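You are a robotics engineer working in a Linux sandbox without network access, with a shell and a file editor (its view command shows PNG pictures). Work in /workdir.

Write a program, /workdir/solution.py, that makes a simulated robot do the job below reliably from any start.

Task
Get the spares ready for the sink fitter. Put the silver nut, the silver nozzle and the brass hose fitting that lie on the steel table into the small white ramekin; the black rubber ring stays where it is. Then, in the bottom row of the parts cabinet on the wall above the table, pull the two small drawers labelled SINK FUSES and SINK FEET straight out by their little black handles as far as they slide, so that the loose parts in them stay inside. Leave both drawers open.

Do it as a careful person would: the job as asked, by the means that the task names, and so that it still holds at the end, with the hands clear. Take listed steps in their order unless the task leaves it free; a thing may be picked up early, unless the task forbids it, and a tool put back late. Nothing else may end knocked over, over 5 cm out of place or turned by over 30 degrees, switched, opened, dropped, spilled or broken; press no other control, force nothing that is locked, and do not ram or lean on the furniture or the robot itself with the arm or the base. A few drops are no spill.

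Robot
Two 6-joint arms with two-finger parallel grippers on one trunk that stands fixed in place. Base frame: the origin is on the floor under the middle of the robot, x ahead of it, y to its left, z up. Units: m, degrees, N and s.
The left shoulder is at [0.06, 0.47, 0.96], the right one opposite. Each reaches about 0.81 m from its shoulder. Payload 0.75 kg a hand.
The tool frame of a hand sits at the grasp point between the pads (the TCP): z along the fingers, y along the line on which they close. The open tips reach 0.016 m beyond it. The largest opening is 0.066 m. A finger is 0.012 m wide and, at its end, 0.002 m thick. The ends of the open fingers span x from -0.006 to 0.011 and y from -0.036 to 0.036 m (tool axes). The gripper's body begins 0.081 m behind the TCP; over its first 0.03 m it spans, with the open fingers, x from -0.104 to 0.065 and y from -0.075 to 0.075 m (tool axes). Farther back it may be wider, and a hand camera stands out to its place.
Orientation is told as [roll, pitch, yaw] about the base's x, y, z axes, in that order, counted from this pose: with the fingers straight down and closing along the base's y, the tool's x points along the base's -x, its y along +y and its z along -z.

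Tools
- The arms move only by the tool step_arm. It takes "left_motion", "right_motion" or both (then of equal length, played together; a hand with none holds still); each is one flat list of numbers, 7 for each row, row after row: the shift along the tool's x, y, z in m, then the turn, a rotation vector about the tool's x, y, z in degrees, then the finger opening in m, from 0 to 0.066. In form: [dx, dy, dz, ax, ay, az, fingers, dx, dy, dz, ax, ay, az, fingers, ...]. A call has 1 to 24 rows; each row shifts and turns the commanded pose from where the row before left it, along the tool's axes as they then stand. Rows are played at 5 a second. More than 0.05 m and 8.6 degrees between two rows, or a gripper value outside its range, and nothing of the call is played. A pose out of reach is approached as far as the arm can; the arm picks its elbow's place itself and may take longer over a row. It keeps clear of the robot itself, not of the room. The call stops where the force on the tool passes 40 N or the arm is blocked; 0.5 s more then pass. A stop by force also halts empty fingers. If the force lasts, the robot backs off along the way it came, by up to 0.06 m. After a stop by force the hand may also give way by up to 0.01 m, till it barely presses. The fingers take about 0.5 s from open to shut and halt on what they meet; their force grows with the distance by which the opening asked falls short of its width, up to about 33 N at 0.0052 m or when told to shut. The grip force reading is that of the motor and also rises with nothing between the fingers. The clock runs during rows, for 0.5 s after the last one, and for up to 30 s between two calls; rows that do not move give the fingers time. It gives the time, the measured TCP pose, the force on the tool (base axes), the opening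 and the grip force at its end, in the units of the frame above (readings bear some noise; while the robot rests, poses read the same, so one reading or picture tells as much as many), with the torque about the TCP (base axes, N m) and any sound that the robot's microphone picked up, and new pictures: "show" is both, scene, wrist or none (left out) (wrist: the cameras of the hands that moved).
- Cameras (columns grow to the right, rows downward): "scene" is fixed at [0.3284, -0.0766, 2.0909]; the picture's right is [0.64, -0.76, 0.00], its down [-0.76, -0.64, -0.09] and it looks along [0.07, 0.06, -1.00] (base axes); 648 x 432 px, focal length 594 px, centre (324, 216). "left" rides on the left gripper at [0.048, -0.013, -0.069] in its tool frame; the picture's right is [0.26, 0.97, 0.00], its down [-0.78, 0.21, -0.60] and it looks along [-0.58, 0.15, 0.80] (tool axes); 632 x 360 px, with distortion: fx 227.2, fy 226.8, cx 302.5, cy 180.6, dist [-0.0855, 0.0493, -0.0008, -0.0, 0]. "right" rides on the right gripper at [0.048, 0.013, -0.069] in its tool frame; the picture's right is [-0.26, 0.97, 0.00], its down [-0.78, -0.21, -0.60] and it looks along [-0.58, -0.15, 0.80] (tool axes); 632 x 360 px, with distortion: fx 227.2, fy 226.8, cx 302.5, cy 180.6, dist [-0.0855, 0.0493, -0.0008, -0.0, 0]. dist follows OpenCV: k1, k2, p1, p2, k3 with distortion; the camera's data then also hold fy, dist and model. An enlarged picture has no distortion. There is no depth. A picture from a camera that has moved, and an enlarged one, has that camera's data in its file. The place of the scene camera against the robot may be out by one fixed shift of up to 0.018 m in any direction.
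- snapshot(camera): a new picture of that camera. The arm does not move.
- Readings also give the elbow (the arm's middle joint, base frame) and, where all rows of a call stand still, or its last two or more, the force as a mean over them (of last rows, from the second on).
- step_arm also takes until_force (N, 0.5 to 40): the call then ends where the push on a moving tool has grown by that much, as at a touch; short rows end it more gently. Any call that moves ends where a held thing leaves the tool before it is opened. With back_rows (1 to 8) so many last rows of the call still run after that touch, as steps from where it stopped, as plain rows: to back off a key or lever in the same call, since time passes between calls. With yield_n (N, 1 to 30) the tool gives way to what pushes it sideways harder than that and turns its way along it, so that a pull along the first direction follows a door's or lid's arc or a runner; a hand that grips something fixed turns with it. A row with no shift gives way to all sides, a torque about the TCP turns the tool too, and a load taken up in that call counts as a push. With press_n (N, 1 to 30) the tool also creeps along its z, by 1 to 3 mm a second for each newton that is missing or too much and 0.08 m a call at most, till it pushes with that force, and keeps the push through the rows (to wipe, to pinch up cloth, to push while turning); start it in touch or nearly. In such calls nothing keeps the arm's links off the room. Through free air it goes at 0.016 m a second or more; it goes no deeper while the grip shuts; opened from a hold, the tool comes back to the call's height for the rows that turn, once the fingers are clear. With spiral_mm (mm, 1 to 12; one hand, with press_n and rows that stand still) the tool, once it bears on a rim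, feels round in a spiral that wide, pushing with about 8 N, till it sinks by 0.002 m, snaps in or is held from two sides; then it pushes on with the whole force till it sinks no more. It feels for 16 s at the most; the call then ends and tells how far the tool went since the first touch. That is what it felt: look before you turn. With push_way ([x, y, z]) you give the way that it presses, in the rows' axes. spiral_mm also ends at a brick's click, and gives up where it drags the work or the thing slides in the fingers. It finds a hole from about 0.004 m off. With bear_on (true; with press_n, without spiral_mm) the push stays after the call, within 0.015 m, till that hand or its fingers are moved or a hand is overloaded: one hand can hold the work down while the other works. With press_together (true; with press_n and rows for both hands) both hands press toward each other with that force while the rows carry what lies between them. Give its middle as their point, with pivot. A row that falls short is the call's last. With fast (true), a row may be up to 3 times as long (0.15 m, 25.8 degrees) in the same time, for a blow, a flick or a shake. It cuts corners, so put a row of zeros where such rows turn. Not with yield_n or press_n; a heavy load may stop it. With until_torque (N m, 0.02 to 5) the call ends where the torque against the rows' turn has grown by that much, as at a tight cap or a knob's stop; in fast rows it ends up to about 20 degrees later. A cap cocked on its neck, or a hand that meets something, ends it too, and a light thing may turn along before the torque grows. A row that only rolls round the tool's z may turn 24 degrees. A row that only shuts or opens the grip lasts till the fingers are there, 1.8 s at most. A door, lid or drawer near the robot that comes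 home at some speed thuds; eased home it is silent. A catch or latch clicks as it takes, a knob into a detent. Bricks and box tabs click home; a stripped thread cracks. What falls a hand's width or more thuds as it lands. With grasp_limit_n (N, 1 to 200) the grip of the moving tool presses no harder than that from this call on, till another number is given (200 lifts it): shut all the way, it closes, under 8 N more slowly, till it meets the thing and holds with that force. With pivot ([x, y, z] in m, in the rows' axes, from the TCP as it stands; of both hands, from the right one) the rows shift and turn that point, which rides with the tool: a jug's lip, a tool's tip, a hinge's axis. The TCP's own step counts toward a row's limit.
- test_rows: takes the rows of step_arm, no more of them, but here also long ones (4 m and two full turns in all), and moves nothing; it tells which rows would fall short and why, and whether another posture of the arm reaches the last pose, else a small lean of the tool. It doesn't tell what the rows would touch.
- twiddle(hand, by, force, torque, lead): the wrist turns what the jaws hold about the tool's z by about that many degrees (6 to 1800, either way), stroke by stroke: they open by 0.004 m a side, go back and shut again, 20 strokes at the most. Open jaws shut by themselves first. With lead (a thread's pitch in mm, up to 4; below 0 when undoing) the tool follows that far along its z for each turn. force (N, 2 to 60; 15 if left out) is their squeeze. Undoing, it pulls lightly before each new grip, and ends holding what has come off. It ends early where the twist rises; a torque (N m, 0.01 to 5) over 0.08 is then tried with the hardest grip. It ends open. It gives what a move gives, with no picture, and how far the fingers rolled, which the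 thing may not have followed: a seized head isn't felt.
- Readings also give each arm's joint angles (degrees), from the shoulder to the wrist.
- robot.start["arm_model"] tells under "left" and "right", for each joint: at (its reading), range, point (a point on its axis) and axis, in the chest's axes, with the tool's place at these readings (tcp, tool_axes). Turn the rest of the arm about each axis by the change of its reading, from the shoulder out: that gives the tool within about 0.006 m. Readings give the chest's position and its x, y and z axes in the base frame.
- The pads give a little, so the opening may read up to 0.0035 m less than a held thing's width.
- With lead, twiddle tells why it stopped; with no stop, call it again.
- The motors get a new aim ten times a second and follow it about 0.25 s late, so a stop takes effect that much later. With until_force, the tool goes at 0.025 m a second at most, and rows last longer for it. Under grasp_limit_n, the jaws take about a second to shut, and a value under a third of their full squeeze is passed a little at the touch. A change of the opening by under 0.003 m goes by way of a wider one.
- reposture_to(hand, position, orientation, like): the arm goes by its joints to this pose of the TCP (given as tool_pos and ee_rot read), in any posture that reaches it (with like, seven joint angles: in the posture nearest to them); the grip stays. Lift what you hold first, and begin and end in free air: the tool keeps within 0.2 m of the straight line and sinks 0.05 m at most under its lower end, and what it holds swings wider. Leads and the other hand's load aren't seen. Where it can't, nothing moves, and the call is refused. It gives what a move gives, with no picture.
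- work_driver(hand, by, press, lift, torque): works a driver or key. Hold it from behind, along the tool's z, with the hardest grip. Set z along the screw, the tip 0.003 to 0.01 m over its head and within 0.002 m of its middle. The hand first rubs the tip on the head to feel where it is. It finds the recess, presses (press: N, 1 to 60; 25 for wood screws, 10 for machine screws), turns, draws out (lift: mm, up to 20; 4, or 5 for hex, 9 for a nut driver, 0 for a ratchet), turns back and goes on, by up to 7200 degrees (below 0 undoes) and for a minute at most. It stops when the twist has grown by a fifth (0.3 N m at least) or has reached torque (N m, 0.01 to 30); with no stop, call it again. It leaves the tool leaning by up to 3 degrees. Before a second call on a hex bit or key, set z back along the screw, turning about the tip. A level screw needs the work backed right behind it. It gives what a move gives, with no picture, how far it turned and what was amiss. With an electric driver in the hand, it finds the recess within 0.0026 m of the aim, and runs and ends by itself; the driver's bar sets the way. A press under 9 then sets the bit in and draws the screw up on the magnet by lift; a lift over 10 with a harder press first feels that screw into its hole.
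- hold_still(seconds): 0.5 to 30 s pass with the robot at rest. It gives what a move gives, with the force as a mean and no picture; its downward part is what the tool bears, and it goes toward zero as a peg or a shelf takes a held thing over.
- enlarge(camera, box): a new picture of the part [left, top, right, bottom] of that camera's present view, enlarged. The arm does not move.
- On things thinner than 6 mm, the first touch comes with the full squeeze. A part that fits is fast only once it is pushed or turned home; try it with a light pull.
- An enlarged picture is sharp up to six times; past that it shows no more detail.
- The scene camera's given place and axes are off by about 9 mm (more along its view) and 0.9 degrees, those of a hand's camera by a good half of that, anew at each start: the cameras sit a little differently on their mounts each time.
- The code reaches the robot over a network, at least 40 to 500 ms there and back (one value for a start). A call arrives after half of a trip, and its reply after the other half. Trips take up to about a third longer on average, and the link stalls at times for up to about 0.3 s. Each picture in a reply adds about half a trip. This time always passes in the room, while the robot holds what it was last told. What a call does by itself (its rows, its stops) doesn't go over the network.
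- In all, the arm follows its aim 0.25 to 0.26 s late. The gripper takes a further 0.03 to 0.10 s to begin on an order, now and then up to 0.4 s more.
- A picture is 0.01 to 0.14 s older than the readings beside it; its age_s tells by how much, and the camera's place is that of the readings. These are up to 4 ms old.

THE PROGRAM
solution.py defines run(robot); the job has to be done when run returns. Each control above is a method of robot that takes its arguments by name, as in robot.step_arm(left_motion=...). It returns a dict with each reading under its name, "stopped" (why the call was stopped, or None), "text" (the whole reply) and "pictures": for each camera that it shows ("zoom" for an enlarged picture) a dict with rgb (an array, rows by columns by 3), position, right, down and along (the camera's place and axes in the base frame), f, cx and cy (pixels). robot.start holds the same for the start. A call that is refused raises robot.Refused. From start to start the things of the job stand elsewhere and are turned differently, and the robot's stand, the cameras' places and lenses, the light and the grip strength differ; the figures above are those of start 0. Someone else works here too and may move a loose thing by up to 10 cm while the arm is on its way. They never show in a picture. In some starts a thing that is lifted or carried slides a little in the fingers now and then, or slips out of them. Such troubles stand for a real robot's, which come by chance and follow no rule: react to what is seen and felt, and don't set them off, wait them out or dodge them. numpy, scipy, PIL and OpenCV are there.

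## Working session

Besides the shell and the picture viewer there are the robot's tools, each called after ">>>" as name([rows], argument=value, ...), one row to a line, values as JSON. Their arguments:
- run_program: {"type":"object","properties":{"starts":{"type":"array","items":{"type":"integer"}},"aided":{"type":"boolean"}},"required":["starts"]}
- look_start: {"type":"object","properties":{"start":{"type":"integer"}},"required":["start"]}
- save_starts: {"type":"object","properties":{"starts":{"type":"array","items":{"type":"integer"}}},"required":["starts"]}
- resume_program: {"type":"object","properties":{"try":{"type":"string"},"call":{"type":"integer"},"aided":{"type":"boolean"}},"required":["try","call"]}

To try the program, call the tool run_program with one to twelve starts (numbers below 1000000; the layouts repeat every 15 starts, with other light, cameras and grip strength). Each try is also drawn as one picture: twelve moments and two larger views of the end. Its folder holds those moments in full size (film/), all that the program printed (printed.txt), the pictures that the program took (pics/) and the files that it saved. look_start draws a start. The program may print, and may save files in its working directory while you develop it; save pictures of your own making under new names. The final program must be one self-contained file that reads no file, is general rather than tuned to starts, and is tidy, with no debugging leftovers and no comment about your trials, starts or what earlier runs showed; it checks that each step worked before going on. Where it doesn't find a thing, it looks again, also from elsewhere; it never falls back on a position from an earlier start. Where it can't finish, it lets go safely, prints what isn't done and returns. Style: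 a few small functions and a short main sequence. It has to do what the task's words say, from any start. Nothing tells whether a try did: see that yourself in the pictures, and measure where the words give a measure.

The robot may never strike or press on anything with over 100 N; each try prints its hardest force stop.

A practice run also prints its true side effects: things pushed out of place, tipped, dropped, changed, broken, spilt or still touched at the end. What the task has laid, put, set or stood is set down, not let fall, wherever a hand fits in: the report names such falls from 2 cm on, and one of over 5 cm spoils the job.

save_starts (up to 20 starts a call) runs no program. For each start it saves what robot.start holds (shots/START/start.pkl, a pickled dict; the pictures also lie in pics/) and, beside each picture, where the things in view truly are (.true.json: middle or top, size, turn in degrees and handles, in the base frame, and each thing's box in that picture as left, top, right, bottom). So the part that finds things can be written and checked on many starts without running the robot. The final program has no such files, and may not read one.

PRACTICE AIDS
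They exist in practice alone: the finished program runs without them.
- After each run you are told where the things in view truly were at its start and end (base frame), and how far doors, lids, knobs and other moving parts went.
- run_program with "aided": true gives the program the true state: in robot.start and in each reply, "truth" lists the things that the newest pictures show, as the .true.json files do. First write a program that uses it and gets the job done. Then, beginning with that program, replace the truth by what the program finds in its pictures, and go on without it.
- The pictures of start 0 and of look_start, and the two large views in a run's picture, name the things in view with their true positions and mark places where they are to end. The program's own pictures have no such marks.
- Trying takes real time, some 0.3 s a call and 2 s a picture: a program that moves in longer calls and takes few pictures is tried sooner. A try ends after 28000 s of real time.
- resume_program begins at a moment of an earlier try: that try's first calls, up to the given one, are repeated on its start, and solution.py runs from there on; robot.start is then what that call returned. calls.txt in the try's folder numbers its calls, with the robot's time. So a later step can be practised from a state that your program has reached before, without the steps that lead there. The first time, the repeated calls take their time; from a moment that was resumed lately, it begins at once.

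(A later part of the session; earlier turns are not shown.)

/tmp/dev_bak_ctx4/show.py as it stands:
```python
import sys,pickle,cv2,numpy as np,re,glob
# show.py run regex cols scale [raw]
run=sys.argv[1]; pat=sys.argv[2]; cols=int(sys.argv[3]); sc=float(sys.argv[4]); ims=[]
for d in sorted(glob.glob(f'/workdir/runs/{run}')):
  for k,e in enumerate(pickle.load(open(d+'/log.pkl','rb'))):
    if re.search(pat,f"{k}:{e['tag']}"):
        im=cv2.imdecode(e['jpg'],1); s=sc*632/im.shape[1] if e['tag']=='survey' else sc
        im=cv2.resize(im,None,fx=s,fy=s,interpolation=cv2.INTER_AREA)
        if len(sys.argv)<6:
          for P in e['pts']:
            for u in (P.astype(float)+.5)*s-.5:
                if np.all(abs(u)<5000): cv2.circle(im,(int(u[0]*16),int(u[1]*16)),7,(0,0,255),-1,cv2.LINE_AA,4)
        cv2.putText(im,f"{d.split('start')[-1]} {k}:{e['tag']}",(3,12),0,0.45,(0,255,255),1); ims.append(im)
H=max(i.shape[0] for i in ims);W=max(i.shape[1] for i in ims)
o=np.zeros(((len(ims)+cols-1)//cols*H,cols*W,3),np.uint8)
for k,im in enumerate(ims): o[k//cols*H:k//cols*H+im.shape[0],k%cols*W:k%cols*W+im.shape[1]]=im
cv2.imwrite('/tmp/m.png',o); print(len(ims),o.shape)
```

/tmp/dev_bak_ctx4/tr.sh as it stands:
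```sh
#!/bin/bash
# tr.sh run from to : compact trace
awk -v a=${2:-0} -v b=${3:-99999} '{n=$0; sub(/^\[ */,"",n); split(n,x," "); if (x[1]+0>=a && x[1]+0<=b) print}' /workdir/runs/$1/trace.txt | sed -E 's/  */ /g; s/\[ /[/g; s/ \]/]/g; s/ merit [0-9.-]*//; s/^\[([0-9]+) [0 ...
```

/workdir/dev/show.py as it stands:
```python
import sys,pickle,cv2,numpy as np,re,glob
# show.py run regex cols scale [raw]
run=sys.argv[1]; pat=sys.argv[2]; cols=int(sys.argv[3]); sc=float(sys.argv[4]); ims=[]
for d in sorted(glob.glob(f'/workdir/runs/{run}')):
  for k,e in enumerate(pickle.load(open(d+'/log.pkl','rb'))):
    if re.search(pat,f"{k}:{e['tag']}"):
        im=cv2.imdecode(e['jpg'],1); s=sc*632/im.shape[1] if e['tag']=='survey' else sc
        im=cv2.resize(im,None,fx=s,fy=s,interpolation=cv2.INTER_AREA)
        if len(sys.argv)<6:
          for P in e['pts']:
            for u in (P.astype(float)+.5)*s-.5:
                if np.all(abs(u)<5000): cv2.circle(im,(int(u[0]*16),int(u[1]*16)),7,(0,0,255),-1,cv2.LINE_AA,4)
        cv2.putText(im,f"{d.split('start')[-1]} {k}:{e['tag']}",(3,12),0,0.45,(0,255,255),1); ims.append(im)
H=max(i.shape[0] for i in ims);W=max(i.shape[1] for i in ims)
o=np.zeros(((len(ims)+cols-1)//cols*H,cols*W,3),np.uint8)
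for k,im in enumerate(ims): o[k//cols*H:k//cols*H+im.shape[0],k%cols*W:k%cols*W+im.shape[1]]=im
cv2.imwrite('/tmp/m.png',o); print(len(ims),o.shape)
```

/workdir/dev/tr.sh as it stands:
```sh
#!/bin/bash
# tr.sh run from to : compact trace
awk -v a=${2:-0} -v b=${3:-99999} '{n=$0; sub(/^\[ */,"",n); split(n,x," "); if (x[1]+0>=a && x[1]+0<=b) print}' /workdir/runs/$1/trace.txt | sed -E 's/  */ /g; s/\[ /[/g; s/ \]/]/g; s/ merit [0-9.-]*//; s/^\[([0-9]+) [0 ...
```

>>> run_program(starts=[210,211,212,213,214,215], aided=true)

```text
start 210: the program ran to its end; ended at 794 s after 267 calls; force stops 0; side effects: none; picture: runs/013_start210/film.png
truly, at the start (base frame, m): wash arm nut middle [0.391, -0.103, 0.888], turned 12.0 degrees; ramekin middle [0.607, 0.069, 0.901], turned 56.0 degrees; rinse nozzle middle [0.543, 0.163, 0.892], turned 50.0 degrees; hose tail middle [0.52, -0.115, 0.899], turned 121.0 degrees; sink fuses drawer middle [0.618, -0.148, 1.223], slid to -0.0 (shut 0.0, open 0.13); sink feet drawer middle [0.544, -0.222, 1.223], slid to -0.0 (shut 0.0, open 0.13); measuring jug middle [0.408, 0.691, 0.945], turned 45.0 degrees; sponge middle [0.53, 0.629, 0.896]; can crusher ram middle [0.349, -0.448, 1.201], slid to 0.0 (shut 0.0, open 0.112)
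truly, at the end (base frame, m): wash arm nut middle [0.635, 0.055, 0.894], turned 47.0 degrees; ramekin middle [0.622, 0.063, 0.901], turned 58.0 degrees; rinse nozzle middle [0.646, 0.054, 0.915], turned 50.0 degrees; hose tail middle [0.52, -0.115, 0.899], turned 121.0 degrees; sink fuses drawer middle [0.526, -0.056, 1.223], slid to 0.13 (shut 0.0, open 0.13); sink feet drawer middle [0.452, -0.13, 1.223], slid to 0.13 (shut 0.0, open 0.13); can crusher ram middle [0.349, -0.448, 1.201], slid to 0.0 (shut 0.0, open 0.112); levelling foot middle [0.437, -0.102, 1.23], turned 59.0 degrees; cartridge fuse middle [0.511, -0.028, 1.227], turned -170.0 degrees
truly, parts that move: sink fuses drawer slides from 0 (shut) to 130 (open) mm: -0 at the start, -0 to 130 on the way, 130 at the end; sink feet drawer slides from 0 (shut) to 130 (open) mm: -0 at the start, -0 to 130 on the way, 130 at the end; can crusher ram slides from 0 (shut) to 112 (open) mm: 0 at the start, 0 to 0 on the way, 0 at the end; glass feet drawer slides from 0 (shut) to 130 (open) mm: 0 at the start, 0 to 0 on the way, 0 at the end; sink tails drawer slides from 0 (shut) to 130 (open) mm: 0 at the start, 0 to 0 on the way, 0 at the end; glass fuses drawer slides from 0 (shut) to 130 (open) mm: -0 at the start, -0 to -0 on the way, -0 at the end; sink seals drawer slides from 0 (shut) to 130 (open) mm: 0 at the start, 0 to 0 on the way, 0 at the end; glass tails drawer slides from 0 (shut) to 130 (open) mm: 0 at the start, 0 to 0 on the way, 0 at the end
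the nozzle is out of reach
the nozzle is no longer where it was
the nozzle is no longer where it was
the nut is no longer where it was
the nozzle is no longer where it was
the hose fitting is no longer where it was
the hose fitting is no longer where it was
the hose fitting is no longer where it was
the hose fitting is no longer where it was
the hose fitting is no longer where it was
Not done: the hose fitting is not in the ramekin.

start 211: the program ran to its end; ended at 326 s after 197 calls; force stops 1, the hardest at 40 N; side effects: none; picture: runs/013_start211/film.png
truly, at the start (base frame, m): wash arm nut middle [0.386, -0.024, 0.888], turned 113.0 degrees; ramekin middle [0.524, 0.064, 0.901], turned 97.0 degrees; rinse nozzle middle [0.46, -0.185, 0.892], turned -100.0 degrees; hose tail middle [0.544, -0.122, 0.899], turned 106.0 degrees; sink fuses drawer middle [0.618, -0.148, 1.223], slid to -0.0 (shut 0.0, open 0.13); sink feet drawer middle [0.544, -0.222, 1.223], slid to -0.0 (shut 0.0, open 0.13); measuring jug middle [0.408, 0.691, 0.945], turned 45.0 degrees; sponge middle [0.53, 0.629, 0.896]; can crusher ram middle [0.349, -0.448, 1.201], slid to 0.0 (shut 0.0, open 0.112)
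truly, at the end (base frame, m): wash arm nut middle [0.542, 0.059, 0.894], turned 131.0 degrees; ramekin middle [0.529, 0.067, 0.901], turned 101.0 degrees; rinse nozzle middle [0.539, 0.085, 0.898], turned -80.0 degrees; hose tail middle [0.51, 0.066, 0.905], turned 120.0 degrees; sink fuses drawer middle [0.526, -0.056, 1.223], slid to 0.13 (shut 0.0, open 0.13); sink feet drawer middle [0.452, -0.13, 1.223], slid to 0.13 (shut 0.0, open 0.13); can crusher ram middle [0.349, -0.448, 1.201], slid to 0.0 (shut 0.0, open 0.112); levelling foot middle [0.437, -0.102, 1.23], turned 59.0 degrees
truly, parts that move: sink fuses drawer slides from 0 (shut) to 130 (open) mm: -0 at the start, -0 to 130 on the way, 130 at the end; sink feet drawer slides from 0 (shut) to 130 (open) mm: -0 at the start, -0 to 130 on the way, 130 at the end; can crusher ram slides from 0 (shut) to 112 (open) mm: 0 at the start, 0 to 0 on the way, 0 at the end; sink tails drawer slides from 0 (shut) to 130 (open) mm: 0 at the start, 0 to 0 on the way, 0 at the end; glass feet drawer slides from 0 (shut) to 130 (open) mm: 0 at the start, 0 to 0 on the way, 0 at the end; glass fuses drawer slides from 0 (shut) to 130 (open) mm: -0 at the start, -0 to -0 on the way, -0 at the end; sink seals drawer slides from 0 (shut) to 130 (open) mm: 0 at the start, 0 to 0 on the way, 0 at the end; glass tails drawer slides from 0 (shut) to 130 (open) mm: 0 at the start, 0 to 0 on the way, 0 at the end
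All done.

start 212: the program ran to its end; ended at 913 s after 470 calls; force stops 1, the hardest at 40 N; side effects: none; picture: runs/013_start212/film.png
truly, at the start (base frame, m): wash arm nut middle [0.373, -0.091, 0.888], turned 32.0 degrees; ramekin middle [0.664, -0.107, 0.901], turned 38.0 degrees; rinse nozzle middle [0.421, -0.001, 0.892], turned 86.0 degrees; hose tail middle [0.501, -0.164, 0.899], turned 147.0 degrees; sink fuses drawer middle [0.618, -0.148, 1.223], slid to -0.0 (shut 0.0, open 0.13); sink feet drawer middle [0.544, -0.222, 1.223], slid to -0.0 (shut 0.0, open 0.13); measuring jug middle [0.408, 0.691, 0.945], turned 45.0 degrees; sponge middle [0.53, 0.629, 0.896]; can crusher ram middle [0.349, -0.448, 1.201], slid to 0.0 (shut 0.0, open 0.112)
truly, at the end (base frame, m): wash arm nut middle [0.694, -0.099, 0.894], turned 15.0 degrees; rinse nozzle middle [0.671, -0.127, 0.895], turned -85.0 degrees; hose tail middle [0.7, -0.127, 0.911], turned 122.0 degrees; sink fuses drawer middle [0.526, -0.056, 1.223], slid to 0.13 (shut 0.0, open 0.13); sink feet drawer middle [0.452, -0.13, 1.223], slid to 0.13 (shut 0.0, open 0.13); can crusher ram middle [0.349, -0.448, 1.201], slid to 0.0 (shut 0.0, open 0.112); levelling foot middle [0.437, -0.102, 1.23], turned 59.0 degrees; cartridge fuse middle [0.511, -0.028, 1.227], turned -170.0 degrees
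truly, parts that move: sink fuses drawer slides from 0 (shut) to 130 (open) mm: -0 at the start, -0 to 130 on the way, 130 at the end; sink feet drawer slides from 0 (shut) to 130 (open) mm: -0 at the start, -0 to 130 on the way, 130 at the end; can crusher ram slides from 0 (shut) to 112 (open) mm: 0 at the start, 0 to 0 on the way, 0 at the end; glass feet drawer slides from 0 (shut) to 130 (open) mm: 0 at the start, 0 to 0 on the way, 0 at the end; glass fuses drawer slides from 0 (shut) to 130 (open) mm: -0 at the start, -0 to -0 on the way, -0 at the end; sink tails drawer slides from 0 (shut) to 130 (open) mm: 0 at the start, 0 to 0 on the way, 0 at the end; sink seals drawer slides from 0 (shut) to 130 (open) mm: 0 at the start, 0 to 0 on the way, 0 at the end; glass tails drawer slides from 0 (shut) to 130 (open) mm: 0 at the start, 0 to 0 on the way, 0 at the end
the ramekin is no longer where it was
the nozzle is no longer where it was
the nozzle is no longer where it was
the nozzle is no longer where it was
the hose fitting doesn't go into the ramekin
All done.

start 213: the program ran to its end; ended at 334 s after 165 calls; force stops 0; side effects: none; picture: runs/013_start213/film.png
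truly, at the start (base frame, m): wash arm nut middle [0.467, 0.086, 0.888], turned 168.0 degrees; ramekin middle [0.573, 0.156, 0.901], turned 89.0 degrees; rinse nozzle middle [0.5, 0.039, 0.892], turned 34.0 degrees; hose tail middle [0.442, -0.062, 0.899], turned 152.0 degrees; sink fuses drawer middle [0.618, -0.148, 1.223], slid to -0.0 (shut 0.0, open 0.13); sink feet drawer middle [0.544, -0.222, 1.223], slid to -0.0 (shut 0.0, open 0.13); measuring jug middle [0.408, 0.691, 0.945], turned 45.0 degrees; sponge middle [0.53, 0.629, 0.896]; can crusher ram middle [0.349, -0.448, 1.201], slid to 0.0 (shut 0.0, open 0.112)
truly, at the end (base frame, m): wash arm nut middle [0.588, 0.146, 0.894], turned -178.0 degrees; ramekin middle [0.575, 0.155, 0.901], turned 89.0 degrees; rinse nozzle middle [0.564, 0.162, 0.898], turned 44.0 degrees; hose tail middle [0.587, 0.175, 0.91], turned 134.0 degrees; sink fuses drawer middle [0.526, -0.056, 1.223], slid to 0.13 (shut 0.0, open 0.13); sink feet drawer middle [0.452, -0.13, 1.223], slid to 0.13 (shut 0.0, open 0.13); can crusher ram middle [0.349, -0.448, 1.201], slid to 0.0 (shut 0.0, open 0.112); levelling foot middle [0.437, -0.101, 1.23], turned 58.0 degrees; cartridge fuse middle [0.511, -0.028, 1.227], turned -170.0 degrees
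truly, parts that move: sink fuses drawer slides from 0 (shut) to 130 (open) mm: -0 at the start, -0 to 130 on the way, 130 at the end; sink feet drawer slides from 0 (shut) to 130 (open) mm: -0 at the start, -0 to 130 on the way, 130 at the end; can crusher ram slides from 0 (shut) to 112 (open) mm: 0 at the start, 0 to 0 on the way, 0 at the end; sink tails drawer slides from 0 (shut) to 130 (open) mm: 0 at the start, 0 to 0 on the way, 0 at the end; sink seals drawer slides from 0 (shut) to 130 (open) mm: 0 at the start, 0 to 0 on the way, 0 at the end; glass tails drawer slides from 0 (shut) to 130 (open) mm: 0 at the start, 0 to 0 on the way, 0 at the end; glass fuses drawer slides from 0 (shut) to 130 (open) mm: -0 at the start, -0 to -0 on the way, -0 at the end; glass seals drawer slides from 0 (shut) to 130 (open) mm: 0 at the start, 0 to 0 on the way, 0 at the end
All done.

start 214: the program ran to its end; ended at 606 s after 245 calls; force stops 0; side effects: none; picture: runs/013_start214/film.png
truly, at the start (base frame, m): wash arm nut middle [0.433, -0.065, 0.888], turned -118.0 degrees; ramekin middle [0.562, 0.056, 0.901], turned 39.0 degrees; rinse nozzle middle [0.527, -0.047, 0.892], turned -101.0 degrees; hose tail middle [0.658, -0.051, 0.899], turned -172.0 degrees; sink fuses drawer middle [0.653, -0.183, 1.223], slid to -0.0 (shut 0.0, open 0.13); sink feet drawer middle [0.579, -0.257, 1.223], slid to -0.0 (shut 0.0, open 0.13); can crusher ram middle [0.384, -0.483, 1.201], slid to 0.0 (shut 0.0, open 0.112); glass feet drawer middle [0.579, -0.257, 1.308], slid to 0.0 (shut 0.0, open 0.13); measuring jug middle [0.443, 0.655, 0.945], turned 45.0 degrees; glass fuses drawer middle [0.653, -0.183, 1.308], slid to -0.0 (shut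 0.0, open 0.13); pot feet drawer middle [0.579, -0.257, 1.393], slid to -0.0 (shut 0.0, open 0.13); sponge middle [0.566, 0.594, 0.896]; sink tails drawer middle [0.728, -0.109, 1.223], slid to 0.0 (shut 0.0, open 0.13); pot fuses drawer middle [0.653, -0.183, 1.393], slid to -0.0 (shut 0.0, open 0.13); glass tails drawer middle [0.728, -0.109, 1.308], slid to 0.0 (shut 0.0, open 0.13)
truly, at the end (base frame, m): wash arm nut middle [0.582, 0.053, 0.894], turned -106.0 degrees; ramekin middle [0.568, 0.061, 0.901], turned 40.0 degrees; rinse nozzle middle [0.586, 0.079, 0.903], turned -88.0 degrees; hose tail middle [0.583, 0.058, 0.922], turned -154.0 degrees; sink fuses drawer middle [0.562, -0.091, 1.223], slid to 0.13 (shut 0.0, open 0.13); sink feet drawer middle [0.487, -0.166, 1.223], slid to 0.13 (shut 0.0, open 0.13); levelling foot middle [0.473, -0.137, 1.23], turned 59.0 degrees; can crusher ram middle [0.384, -0.483, 1.201], slid to 0.0 (shut 0.0, open 0.112)
truly, parts that move: sink fuses drawer slides from 0 (shut) to 130 (open) mm: -0 at the start, -0 to 130 on the way, 130 at the end; sink feet drawer slides from 0 (shut) to 130 (open) mm: -0 at the start, -0 to 130 on the way, 130 at the end; can crusher ram slides from 0 (shut) to 112 (open) mm: 0 at the start, 0 to 0 on the way, 0 at the end; glass feet drawer slides from 0 (shut) to 130 (open) mm: 0 at the start, 0 to 0 on the way, 0 at the end; glass fuses drawer slides from 0 (shut) to 130 (open) mm: -0 at the start, -0 to -0 on the way, -0 at the end; pot feet drawer slides from 0 (shut) to 130 (open) mm: -0 at the start, -0 to -0 on the way, -0 at the end; sink tails drawer slides from 0 (shut) to 130 (open) mm: 0 at the start, 0 to 0 on the way, 0 at the end; pot fuses drawer slides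 from 0 (shut) to 130 (open) mm: -0 at the start, -0 to -0 on the way, -0 at the end
the nozzle is no longer where it was
the nozzle is no longer where it was
the nozzle is no longer where it was
the nozzle is no longer where it was
out of the right arm's reach
All done.

start 215: the program ran to its end; ended at 1020 s after 508 calls; force stops 0; side effects: none; picture: runs/013_start215/film.png
truly, at the start (base frame, m): wash arm nut middle [0.344, -0.102, 0.888], turned 46.0 degrees; ramekin middle [0.635, 0.023, 0.901], turned 132.0 degrees; rinse nozzle middle [0.556, -0.059, 0.892], turned 87.0 degrees; hose tail middle [0.443, -0.073, 0.899], turned 161.0 degrees; sink fuses drawer middle [0.618, -0.148, 1.223], slid to -0.0 (shut 0.0, open 0.13); sink feet drawer middle [0.544, -0.222, 1.223], slid to -0.0 (shut 0.0, open 0.13); can crusher ram middle [0.349, -0.448, 1.201], slid to 0.0 (shut 0.0, open 0.112); measuring jug middle [0.408, 0.691, 0.945], turned 45.0 degrees; sponge middle [0.53, 0.629, 0.896]; glass feet drawer middle [0.544, -0.222, 1.308], slid to 0.0 (shut 0.0, open 0.13)
truly, at the end (base frame, m): wash arm nut middle [0.37, -0.092, 0.888], turned 43.0 degrees; ramekin middle [0.638, 0.021, 0.901], turned 133.0 degrees; rinse nozzle middle [0.654, 0.005, 0.898], turned 102.0 degrees; hose tail middle [0.637, 0.024, 0.905], turned 171.0 degrees; sink fuses drawer middle [0.618, -0.148, 1.223], slid to -0.0 (shut 0.0, open 0.13); sink feet drawer middle [0.544, -0.222, 1.223], slid to -0.0 (shut 0.0, open 0.13); can crusher ram middle [0.349, -0.448, 1.201], slid to 0.0 (shut 0.0, open 0.112)
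truly, parts that move: sink fuses drawer slides from 0 (shut) to 130 (open) mm: -0 at the start, -0 to -0 on the way, -0 at the end; sink feet drawer slides from 0 (shut) to 130 (open) mm: -0 at the start, -0 to -0 on the way, -0 at the end; can crusher ram slides from 0 (shut) to 112 (open) mm: 0 at the start, 0 to 0 on the way, 0 at the end; glass feet drawer slides from 0 (shut) to 130 (open) mm: 0 at the start, 0 to 0 on the way, 0 at the end; glass fuses drawer slides from 0 (shut) to 130 (open) mm: -0 at the start, -0 to -0 on the way, -0 at the end; sink tails drawer slides from 0 (shut) to 130 (open) mm: 0 at the start, 0 to 0 on the way, 0 at the end; sink seals drawer slides from 0 (shut) to 130 (open) mm: 0 at the start, 0 to 0 on the way, 0 at the end; glass tails drawer slides from 0 (shut) to 130 (open) mm: 0 at the start, 0 to 0 on the way, 0 at the end
out of the left arm's reach
out of the left arm's reach
out of the left arm's reach
out of the left arm's reach
out of the left arm's reach
out of the left arm's reach
out of the left arm's reach
out of the left arm's reach
out of the right arm's reach
the hose fitting doesn't go into the ramekin
the drawer fronts were not made out
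the drawer fronts were not made out
the drawer fronts were not made out
Not done: the nut is not in the ramekin; SINK FUSES is not fully open; SINK FEET is not fully open.
```

```bash
cd /workdir; dev/tr.sh 013_start210 0 150
```

```text
0 room [474.7 -158.2 0] 45.3
1 fingers 0.0660 moved [0 0.2 0.1] lead [0 -0.2 -0.1] F [0.2, -1.2, -1.2] w 0.0661 bend 133
3 travel right at [151.4 -218.8 1055.9] pitch 75 q [70 -16 107 0 74 -0] miss [0.1 -1.9 -0.4] lead [-0.9 1.4 10.1] F [2.5, 5.3, -4.0] w 0.0661 bend 107
4 travel left at [151.4 218.8 1055.9] pitch 75 q [-70 -16 107 -0 74 0] miss [-0.2 2.4 -2.2] lead [-0.9 -1.1 3.8] F [4.4, -10.3, 7.6] w 0.0661 bend 107
11 survey#0 cpu 5s rame 0.48 e[-1 -2]; nut 0.66 e[-4 -6]; hose 0.42 e[-2 -3]; nozz 0.58 e[-4 -4] | MISSING ['ring']
11 == pick_up left ['nut']
12 fingers 0.0460 moved [-2.1 0.1 -0.9] lead [1.2 -1.2 4.7] F [1.1, -4.0, -1.9] w 0.0458 bend 108
13 travel left at [342.1 -29.7 1003.2] pitch 55 q [-61 32 68 -0 45 -0] miss [6.9 3.4 -7.2] lead [2.8 -3.8 4.9] F [-10.2, 14.6, -2.4] w 0.0458 bend 67
14 calibrate#1 left 0.97 mount [2.2 -0.3 -0.4]
15 sight#2 nut n=1 score 0.48 shift [6 13.2 -7.4] tilt 3.1
15 found True shift [-11.6 -10.5 3.4] twist 3.1
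16 travel left at [367.1 -73.9 953.9] pitch 50 q [-58 43 61 -5 38 5] miss [2.5 1.1 -4.5] lead [1.6 -3.2 6] F [-11.8, 17.3, -0.3] w 0.0458 bend 61
16 settle True calls 0 miss [2.5 1.1 -4.5] deg 0.5 lead [1.6 -3.2 6] F [-11.8, 17.3, -0.3] w 0.0458 bend 61
17 sight#3 nut n=1 score 0.59 shift [-1.3 -0.9 -1.1] tilt 0.8
18 settle True calls 1 miss [2.9 1.2 -1.8] deg 1.1 lead [-2.5 -4.4 7.4] F [-10.9, 19.2, -0.3] w 0.0458 bend 55
19 sight#4 nut n=1 score 0.53 shift [-0.5 0.5 0] tilt 0.6
21 settle True calls 2 miss [0.6 -0.8 -0.3] deg 0.8 lead [-2.3 -3.6 6.6] F [-13.1, 22.8, -2.1] w 0.0458 bend 50
22 sight#5 nut n=1 score 0.49 shift [-0.8 -0 0.1] tilt 0.8
23 fingers 0.0000 moved [1.2 -0.3 0.5] lead [-2.2 -2.8 5.9] F [-9.6, 17.8, -0.7] w 0.0144 bend 50
24 == put_in_ramekin left []
24 release plan fall 5 slot [16.7 -8.6] held [16.8 -0.1 22.1] at [620.1 60.7 918.6] pitch 45 q [-34 59 42 -6 36 6]
25 travel left at [550.9 110.6 976] pitch 45 q [-34 37 70 -8 30 8] miss [-0.4 -0.5 8.5] lead [0.6 1.8 23.7] F [18.5, -12.9, 0.3] w 0.0144 bend 69
26 sight#6 ramekin n=1 score 0.52 shift [1.2 -5.8 -1.1] tilt 0.5
26 found True shift [-9.3 -5 6.4] twist 2.4
27 sight#7 nut n=1 score 0.54 shift [-0.1 0.4 -0.5] tilt 8.4
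27 release plan fall 4 slot [16.8 -8.9] held [17.3 0 22.4] at [620.3 60.3 918.6] pitch 45 q [-35 60 40 -5 36 4]
28 settle True calls 1 miss [1.3 0.6 -2.8] deg 0.3 lead [-0.2 -2.6 5.4] F [-24.8, 18.4, -4.5] w 0.0144 bend 38
29 sight#8 ramekin n=1 score 0.53 shift [-3.4 -0.7 0.9] tilt 1.0
30 sight#9 nut n=1 score 0.51 shift [-2 0.8 0.9] tilt 7.7
30 release plan fall 3 slot [16.7 -8.7] held [18.3 -0.6 20.3] at [622.2 59.4 916.5] pitch 45 q [-37 61 38 8 38 -16]
31 settle True calls 1 miss [1.4 0.1 -1.6] deg 0.4 lead [-1.5 -2.2 4.6] F [-23.6, 18.6, -4.6] w 0.0144 bend 34
32 sight#10 ramekin n=1 score 0.53 shift [0.8 2.1 -0.6] tilt 0.5
35 lower miss [0.5 -0.6 0.7] lead [0.8 -0.1 15] F [-7.6, 7.0, -1.9] w 0.0144 bend 38
36 sight#11 ramekin n=1 score 0.55 shift [3.5 -1 6.9] tilt 3.4
36 LETGO nut believed [13.2 -8.3] gap -3 tilt 10 true [15 -10] gap 1 tilt 6
37 fingers 0.0234 moved [0.6 0.8 -0.3] lead [0.4 -0.4 14.6] F [-7.6, 4.9, -2.9] w 0.0231 bend 38
39 travel left at [139.6 214.6 1056.2] pitch 69 q [-70 -16 107 0 74 0] miss [-2.5 1.4 8.5] lead [-2.4 3.6 3.2] F [4.4, -11.0, 5.2] w 0.0231 bend 107
46 survey#12 cpu 5s rame 0.46 e[-0 -1]; nut 0.64 IN e[-2 -4]; hose 0.42 e[-2 -4]; nozz 0.59 e[-4 -4] | MISSING ['ring']
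46 == pick_up left ['nozzle']
47 fingers 0.0460 moved [-1.1 2.2 -1.1] lead [-1.3 1.4 4.3] F [-0.1, 3.9, -4.5] w 0.0462 bend 107
48 travel left at [447 219.1 988.8] pitch 45 q [-31 12 100 -5 28 6] miss [3.6 2.8 -5.4] lead [2.2 -1.3 2.4] F [-12.1, 5.5, -0.7] w 0.0462 bend 100
49 sight#13 nozzle n=3 score 0.62 shift [0.7 1.4 6] tilt 4.3
49 found True shift [-7.2 -10 2.1] twist 2.2
50 travel left at [504.9 181.6 957.4] pitch 50 q [-31 26 89 -6 27 7] miss [0.5 1.2 -4.5] lead [-0.1 -4.2 3.7] F [-13.4, 7.6, -0.4] w 0.0462 bend 89
50 settle True calls 0 miss [0.5 1.2 -4.5] deg 0.5 lead [-0.1 -4.2 3.7] F [-13.4, 7.6, -0.4] w 0.0462 bend 89
51 sight#14 nozzle n=1 score 0.62 shift [0.3 -2.4 -1.4] tilt 0.7
52 settle True calls 1 miss [0.8 0.9 0.5] deg 1.0 lead [-0.6 -4.4 2.5] F [-14.0, 9.4, 0.8] w 0.0462 bend 84
53 sight#15 nozzle n=1 score 0.58 shift [-0.7 -0.1 0.1] tilt 0.7
54 settle True calls 1 miss [-0.5 0.3 -1] deg 1.2 lead [0 -4.1 2.6] F [-13.7, 9.5, 1.2] w 0.0462 bend 81
55 sight#16 nozzle n=1 score 0.43 shift [-0.4 -0.2 -0.1] tilt 0.4
56 fingers 0.0000 moved [1.6 -1 0.4] lead [-1 -2.6 1.6] F [-15.0, 9.5, -0.2] w 0.0124 bend 81
57 == put_in_ramekin left []
57 release plan fall 8 slot [21.6 -9.5] held [17.5 -0.2 25.8] at [626.8 61.7 925.3] pitch 40 q [-34 58 45 -7 29 7]
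58 travel left at [548.2 117.3 978.8] pitch 40 q [-34 35 76 -10 22 10] miss [-1 1.4 1.5] lead [1.1 -4.3 4.6] F [-14.4, 8.9, 0.0] w 0.0124 bend 76
59 sight#17 ramekin n=1 score 0.66 shift [3.9 -4.1 -2.3] tilt 0.4
59 found True shift [-10.2 -3.3 6.1] twist 2.2
60 sight#18 nozzle n=1 score 0.63 shift [-0.2 0.3 -0.7] tilt 9.3
60 release plan fall 9 slot [21.5 -9.4] held [18.6 -0.1 25.9] at [627.2 61.4 926.1] pitch 40 q [-34 59 43 -7 29 6]
61 settle True calls 1 miss [0.8 -0.5 -1.4] deg 1.1 lead [-0.6 -2.4 3.1] F [-24.3, 16.4, -4.0] w 0.0124 bend 41
62 sight#19 ramekin n=1 score 0.53 shift [-4.1 -0.8 0.4] tilt 1.2
63 sight#20 nozzle n=1 score 0.61 shift [-0.1 -0.1 0] tilt 9.8
63 release plan fall 9 slot [21.4 -9.4] held [18.7 -0.2 25.8] at [627.2 61.4 926.1] pitch 40 q [-34 59 43 -7 31 6]
63 settle True calls 0 miss [2.7 -0.3 -1.4] deg 1.4 lead [0.2 -1.6 3.1] F [-24.3, 16.4, -4.0] w 0.0124 bend 41
64 sight#21 ramekin n=1 score 0.48 shift [2.6 -0.5 0] tilt 3.5
67 lower miss [2 0.1 11.7] lead [-2.3 1 9.3] F [9.5, -6.9, 3.7] w 0.0124 bend 37
68 sight#22 ramekin n=1 score 0.65 shift [4.2 -3.7 1.1] tilt 4.4
68 LETGO nozzle believed [18.7 -5] gap 19 tilt 9 true [20 -6] gap 17 tilt 9
69 fingers 0.0214 moved [1 1.1 -0.7] lead [-2.5 0.6 9.5] F [7.5, -5.3, 2.8] w 0.0216 bend 37
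71 travel left at [136.1 220 1060.1] pitch 73 q [-70 -16 107 0 74 0] miss [-0.1 3.3 14.1] lead [-3.4 2.6 3.6] F [4.3, -10.5, 6.2] w 0.0216 bend 107
78 survey#23 cpu 33s rame 0.49 e[-1 -1]; nut 0.39 IN t128 e[5 2]; hose 0.42 e[-2 -4]; nozz 0.36 t95 e[107 9] | MISSING ['ring']
78 PRINT the nozzle is out of reach
85 survey#24 cpu 35s rame 0.48 e[-1 -2]; nut 0.38 IN t129 e[6 2]; hose 0.42 e[-2 -4]; nozz 0.38 t100 e[-73 9] | MISSING ['ring']
85 == pick_up left ['nozzle']
86 fingers 0.0460 moved [-1.8 3.9 -0.6] lead [-1.6 -1.3 4.2] F [-1.4, 0.9, -4.1] w 0.0465 bend 107
87 travel left at [442.8 59.3 945.6] pitch 30 q [-61 42 76 71 52 -106] miss [3.5 2.4 -14.6] lead [0.5 -3.2 3.1] F [-10.0, 14.0, 2.7] w 0.0465 bend 75
88 sight#25 nozzle n=3 score 0.45 shift [58.1 22.1 -9.2] tilt 9.5
89 sight#26 nozzle n=27 score 0.45 shift [57.1 14.4 -21.1] tilt 170.0
89 found True shift [-15.4 1.2 -17.8] twist 11.3
90 travel left at [136.1 220 1038.1] pitch 64 q [-70 -16 107 0 74 0] miss [1.5 0.1 1.3] lead [-4.4 4.3 3.8] F [5.3, -11.5, 4.0] w 0.0465 bend 107
97 survey#27 cpu 35s rame 0.47 e[-0 -2]; nut 0.38 IN t128 e[6 2]; hose 0.42 e[-2 -3]; nozz 0.36 t95 e[107 9] | MISSING ['ring']
98 travel left at [673.8 159 956.9] pitch 35 q [-22 36 71 -37 39 50] miss [0.2 2.8 -4.4] lead [2 -1.2 3.9] F [-16.4, 6.6, -1.0] w 0.0465 bend 71
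99 sight#28 nozzle n=3 score 0.26 REJECTED shift [-17.4 -44.8 -23] tilt 16.5
100 sight#29 nozzle n=27 score 0.24 REJECTED shift [-39.8 18.2 24.5] tilt 90.3
100 found False shift [101.1 -21.8 -17.8] twist 11.3
100 PRINT the nozzle is no longer where it was
101 travel left at [252.6 197 1038.1] pitch 64 q [-70 -16 107 0 74 0] miss [-3.4 -2.2 2.2] lead [-1.7 5.3 2.6] F [5.4, -11.7, 4.2] w 0.0465 bend 107
108 survey#30 cpu 38s rame 0.48 e[-1 -1]; nut 0.38 IN t129 e[5 2]; hose 0.43 e[-2 -4]; nozz 0.38 t100 e[-73 9] | MISSING ['ring']
108 == pick_up left ['nozzle']
109 fingers 0.0460 moved [-2.2 3.1 -0.6] lead [0.5 2.2 3.2] F [1.1, -4.1, -0.2] w 0.0465 bend 107
110 travel left at [442.8 59.2 945.6] pitch 30 q [-71 27 91 58 57 -105] miss [6.3 6.7 -9.8] lead [-0.7 -4 2.6] F [-6.0, 13.5, 1.2] w 0.0465 bend 91
111 sight#31 nozzle n=3 score 0.23 REJECTED shift [-45.2 -5.3 14] tilt 4.7
112 sight#32 nozzle n=27 score 0.28 REJECTED shift [10.1 1.8 23.7] tilt 176.3
112 found False shift [101.1 -21.8 -17.8] twist 11.3
112 PRINT the nozzle is no longer where it was
113 fingers 0.0460 moved [0.1 -0.6 -0.3] lead [-1.5 -2.5 2] F [-5.2, 11.5, 1.1] w 0.0465 bend 90
115 travel left at [252.6 197 1038.1] pitch 64 q [-70 -16 107 0 74 0] miss [-0.4 1.8 4.7] lead [-4.2 3.5 4.2] F [2.4, -11.2, 5.8] w 0.0465 bend 107
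122 survey#33 cpu 25s rame 0.48 e[-1 -1]; nut 0.42 t130 e[-169 -327]; hose 0.42 e[-2 -3]; nozz 0.54 IN t19 e[-3 -3] | MISSING ['ring']
122 == pick_up right ['nut']
123 fingers 0.0460 moved [-1.4 -0.4 6.5] lead [0.5 1.8 3.6] F [-1.9, -1.2, -1.5] w 0.0459 bend 107
124 travel right at [375.3 -210.9 977.8] pitch 45 q [75 18 94 -42 87 119] miss [1.5 -1.2 -7.5] lead [1.3 2 0.8] F [-4.1, -12.7, -2.1] w 0.0459 bend 94
125 calibrate#34 right 0.93 mount [-7.9 -7.3 7.5]
126 sight#35 nut n=1 score 0.16 REJECTED shift [-28.1 21.5 -0.6] tilt 3.7
127 sight#36 nut n=49 score 0.52 shift [-8.9 35 -22.4] tilt 89.2
127 found True shift [101.1 -21.8 4.6] twist 0.0
128 travel right at [252.6 -240.6 1060.5] pitch 75 q [70 -16 107 0 74 -0] miss [-0.9 -0.3 1] lead [-0.3 -0.6 5.7] F [2.2, 11.6, 7.3] w 0.0459 bend 107
135 survey#37 cpu 42s rame 0.49 e[-1 -1]; nut 0.38 IN t129 e[6 2]; hose 0.42 e[-2 -3]; nozz 0.38 t100 e[-73 9] | MISSING ['ring']
135 PRINT the nut is no longer where it was
142 survey#38 cpu 42s rame 0.48 e[-1 -1]; nut 0.39 IN t128 e[6 2]; hose 0.42 e[-2 -4]; nozz 0.38 t98 e[-73 6] | MISSING ['ring']
142 == pick_up left ['nozzle']
143 fingers 0.0460 moved [-1.2 2.9 1.4] lead [-3 0.6 2.8] F [0.5, -1.0, 0.1] w 0.0465 bend 108
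144 travel left at [463.1 57.5 977.8] pitch 45 q [-64 28 81 35 58 -82] miss [1.9 3.4 -10.9] lead [0.4 -5.3 3.9] F [-7.8, 13.6, -0.6] w 0.0465 bend 81
145 sight#39 nozzle n=3 score 0.23 REJECTED shift [25.7 -24.4 23.1] tilt 16.9
146 sight#40 nozzle n=27 score 0.30 REJECTED shift [-14.1 35.3 -23.9] tilt 98.2
146 found False shift [101.1 -21.8 4.6] twist 11.3
146 PRINT the nozzle is no longer where it was
147 travel left at [252.6 197 1060.5] pitch 64 q [-70 -16 107 0 74 0] miss [-1.9 -1.3 5.4] lead [-2.6 3 2.6] F [4.8, -11.3, 5.5] w 0.0465 bend 106
```

```bash
cd /workdir; python3 dev/show.py 013_start210 '^(0|23|24|33):surv' 2 1.4
```

```text
4 (1256, 1770, 3)
```

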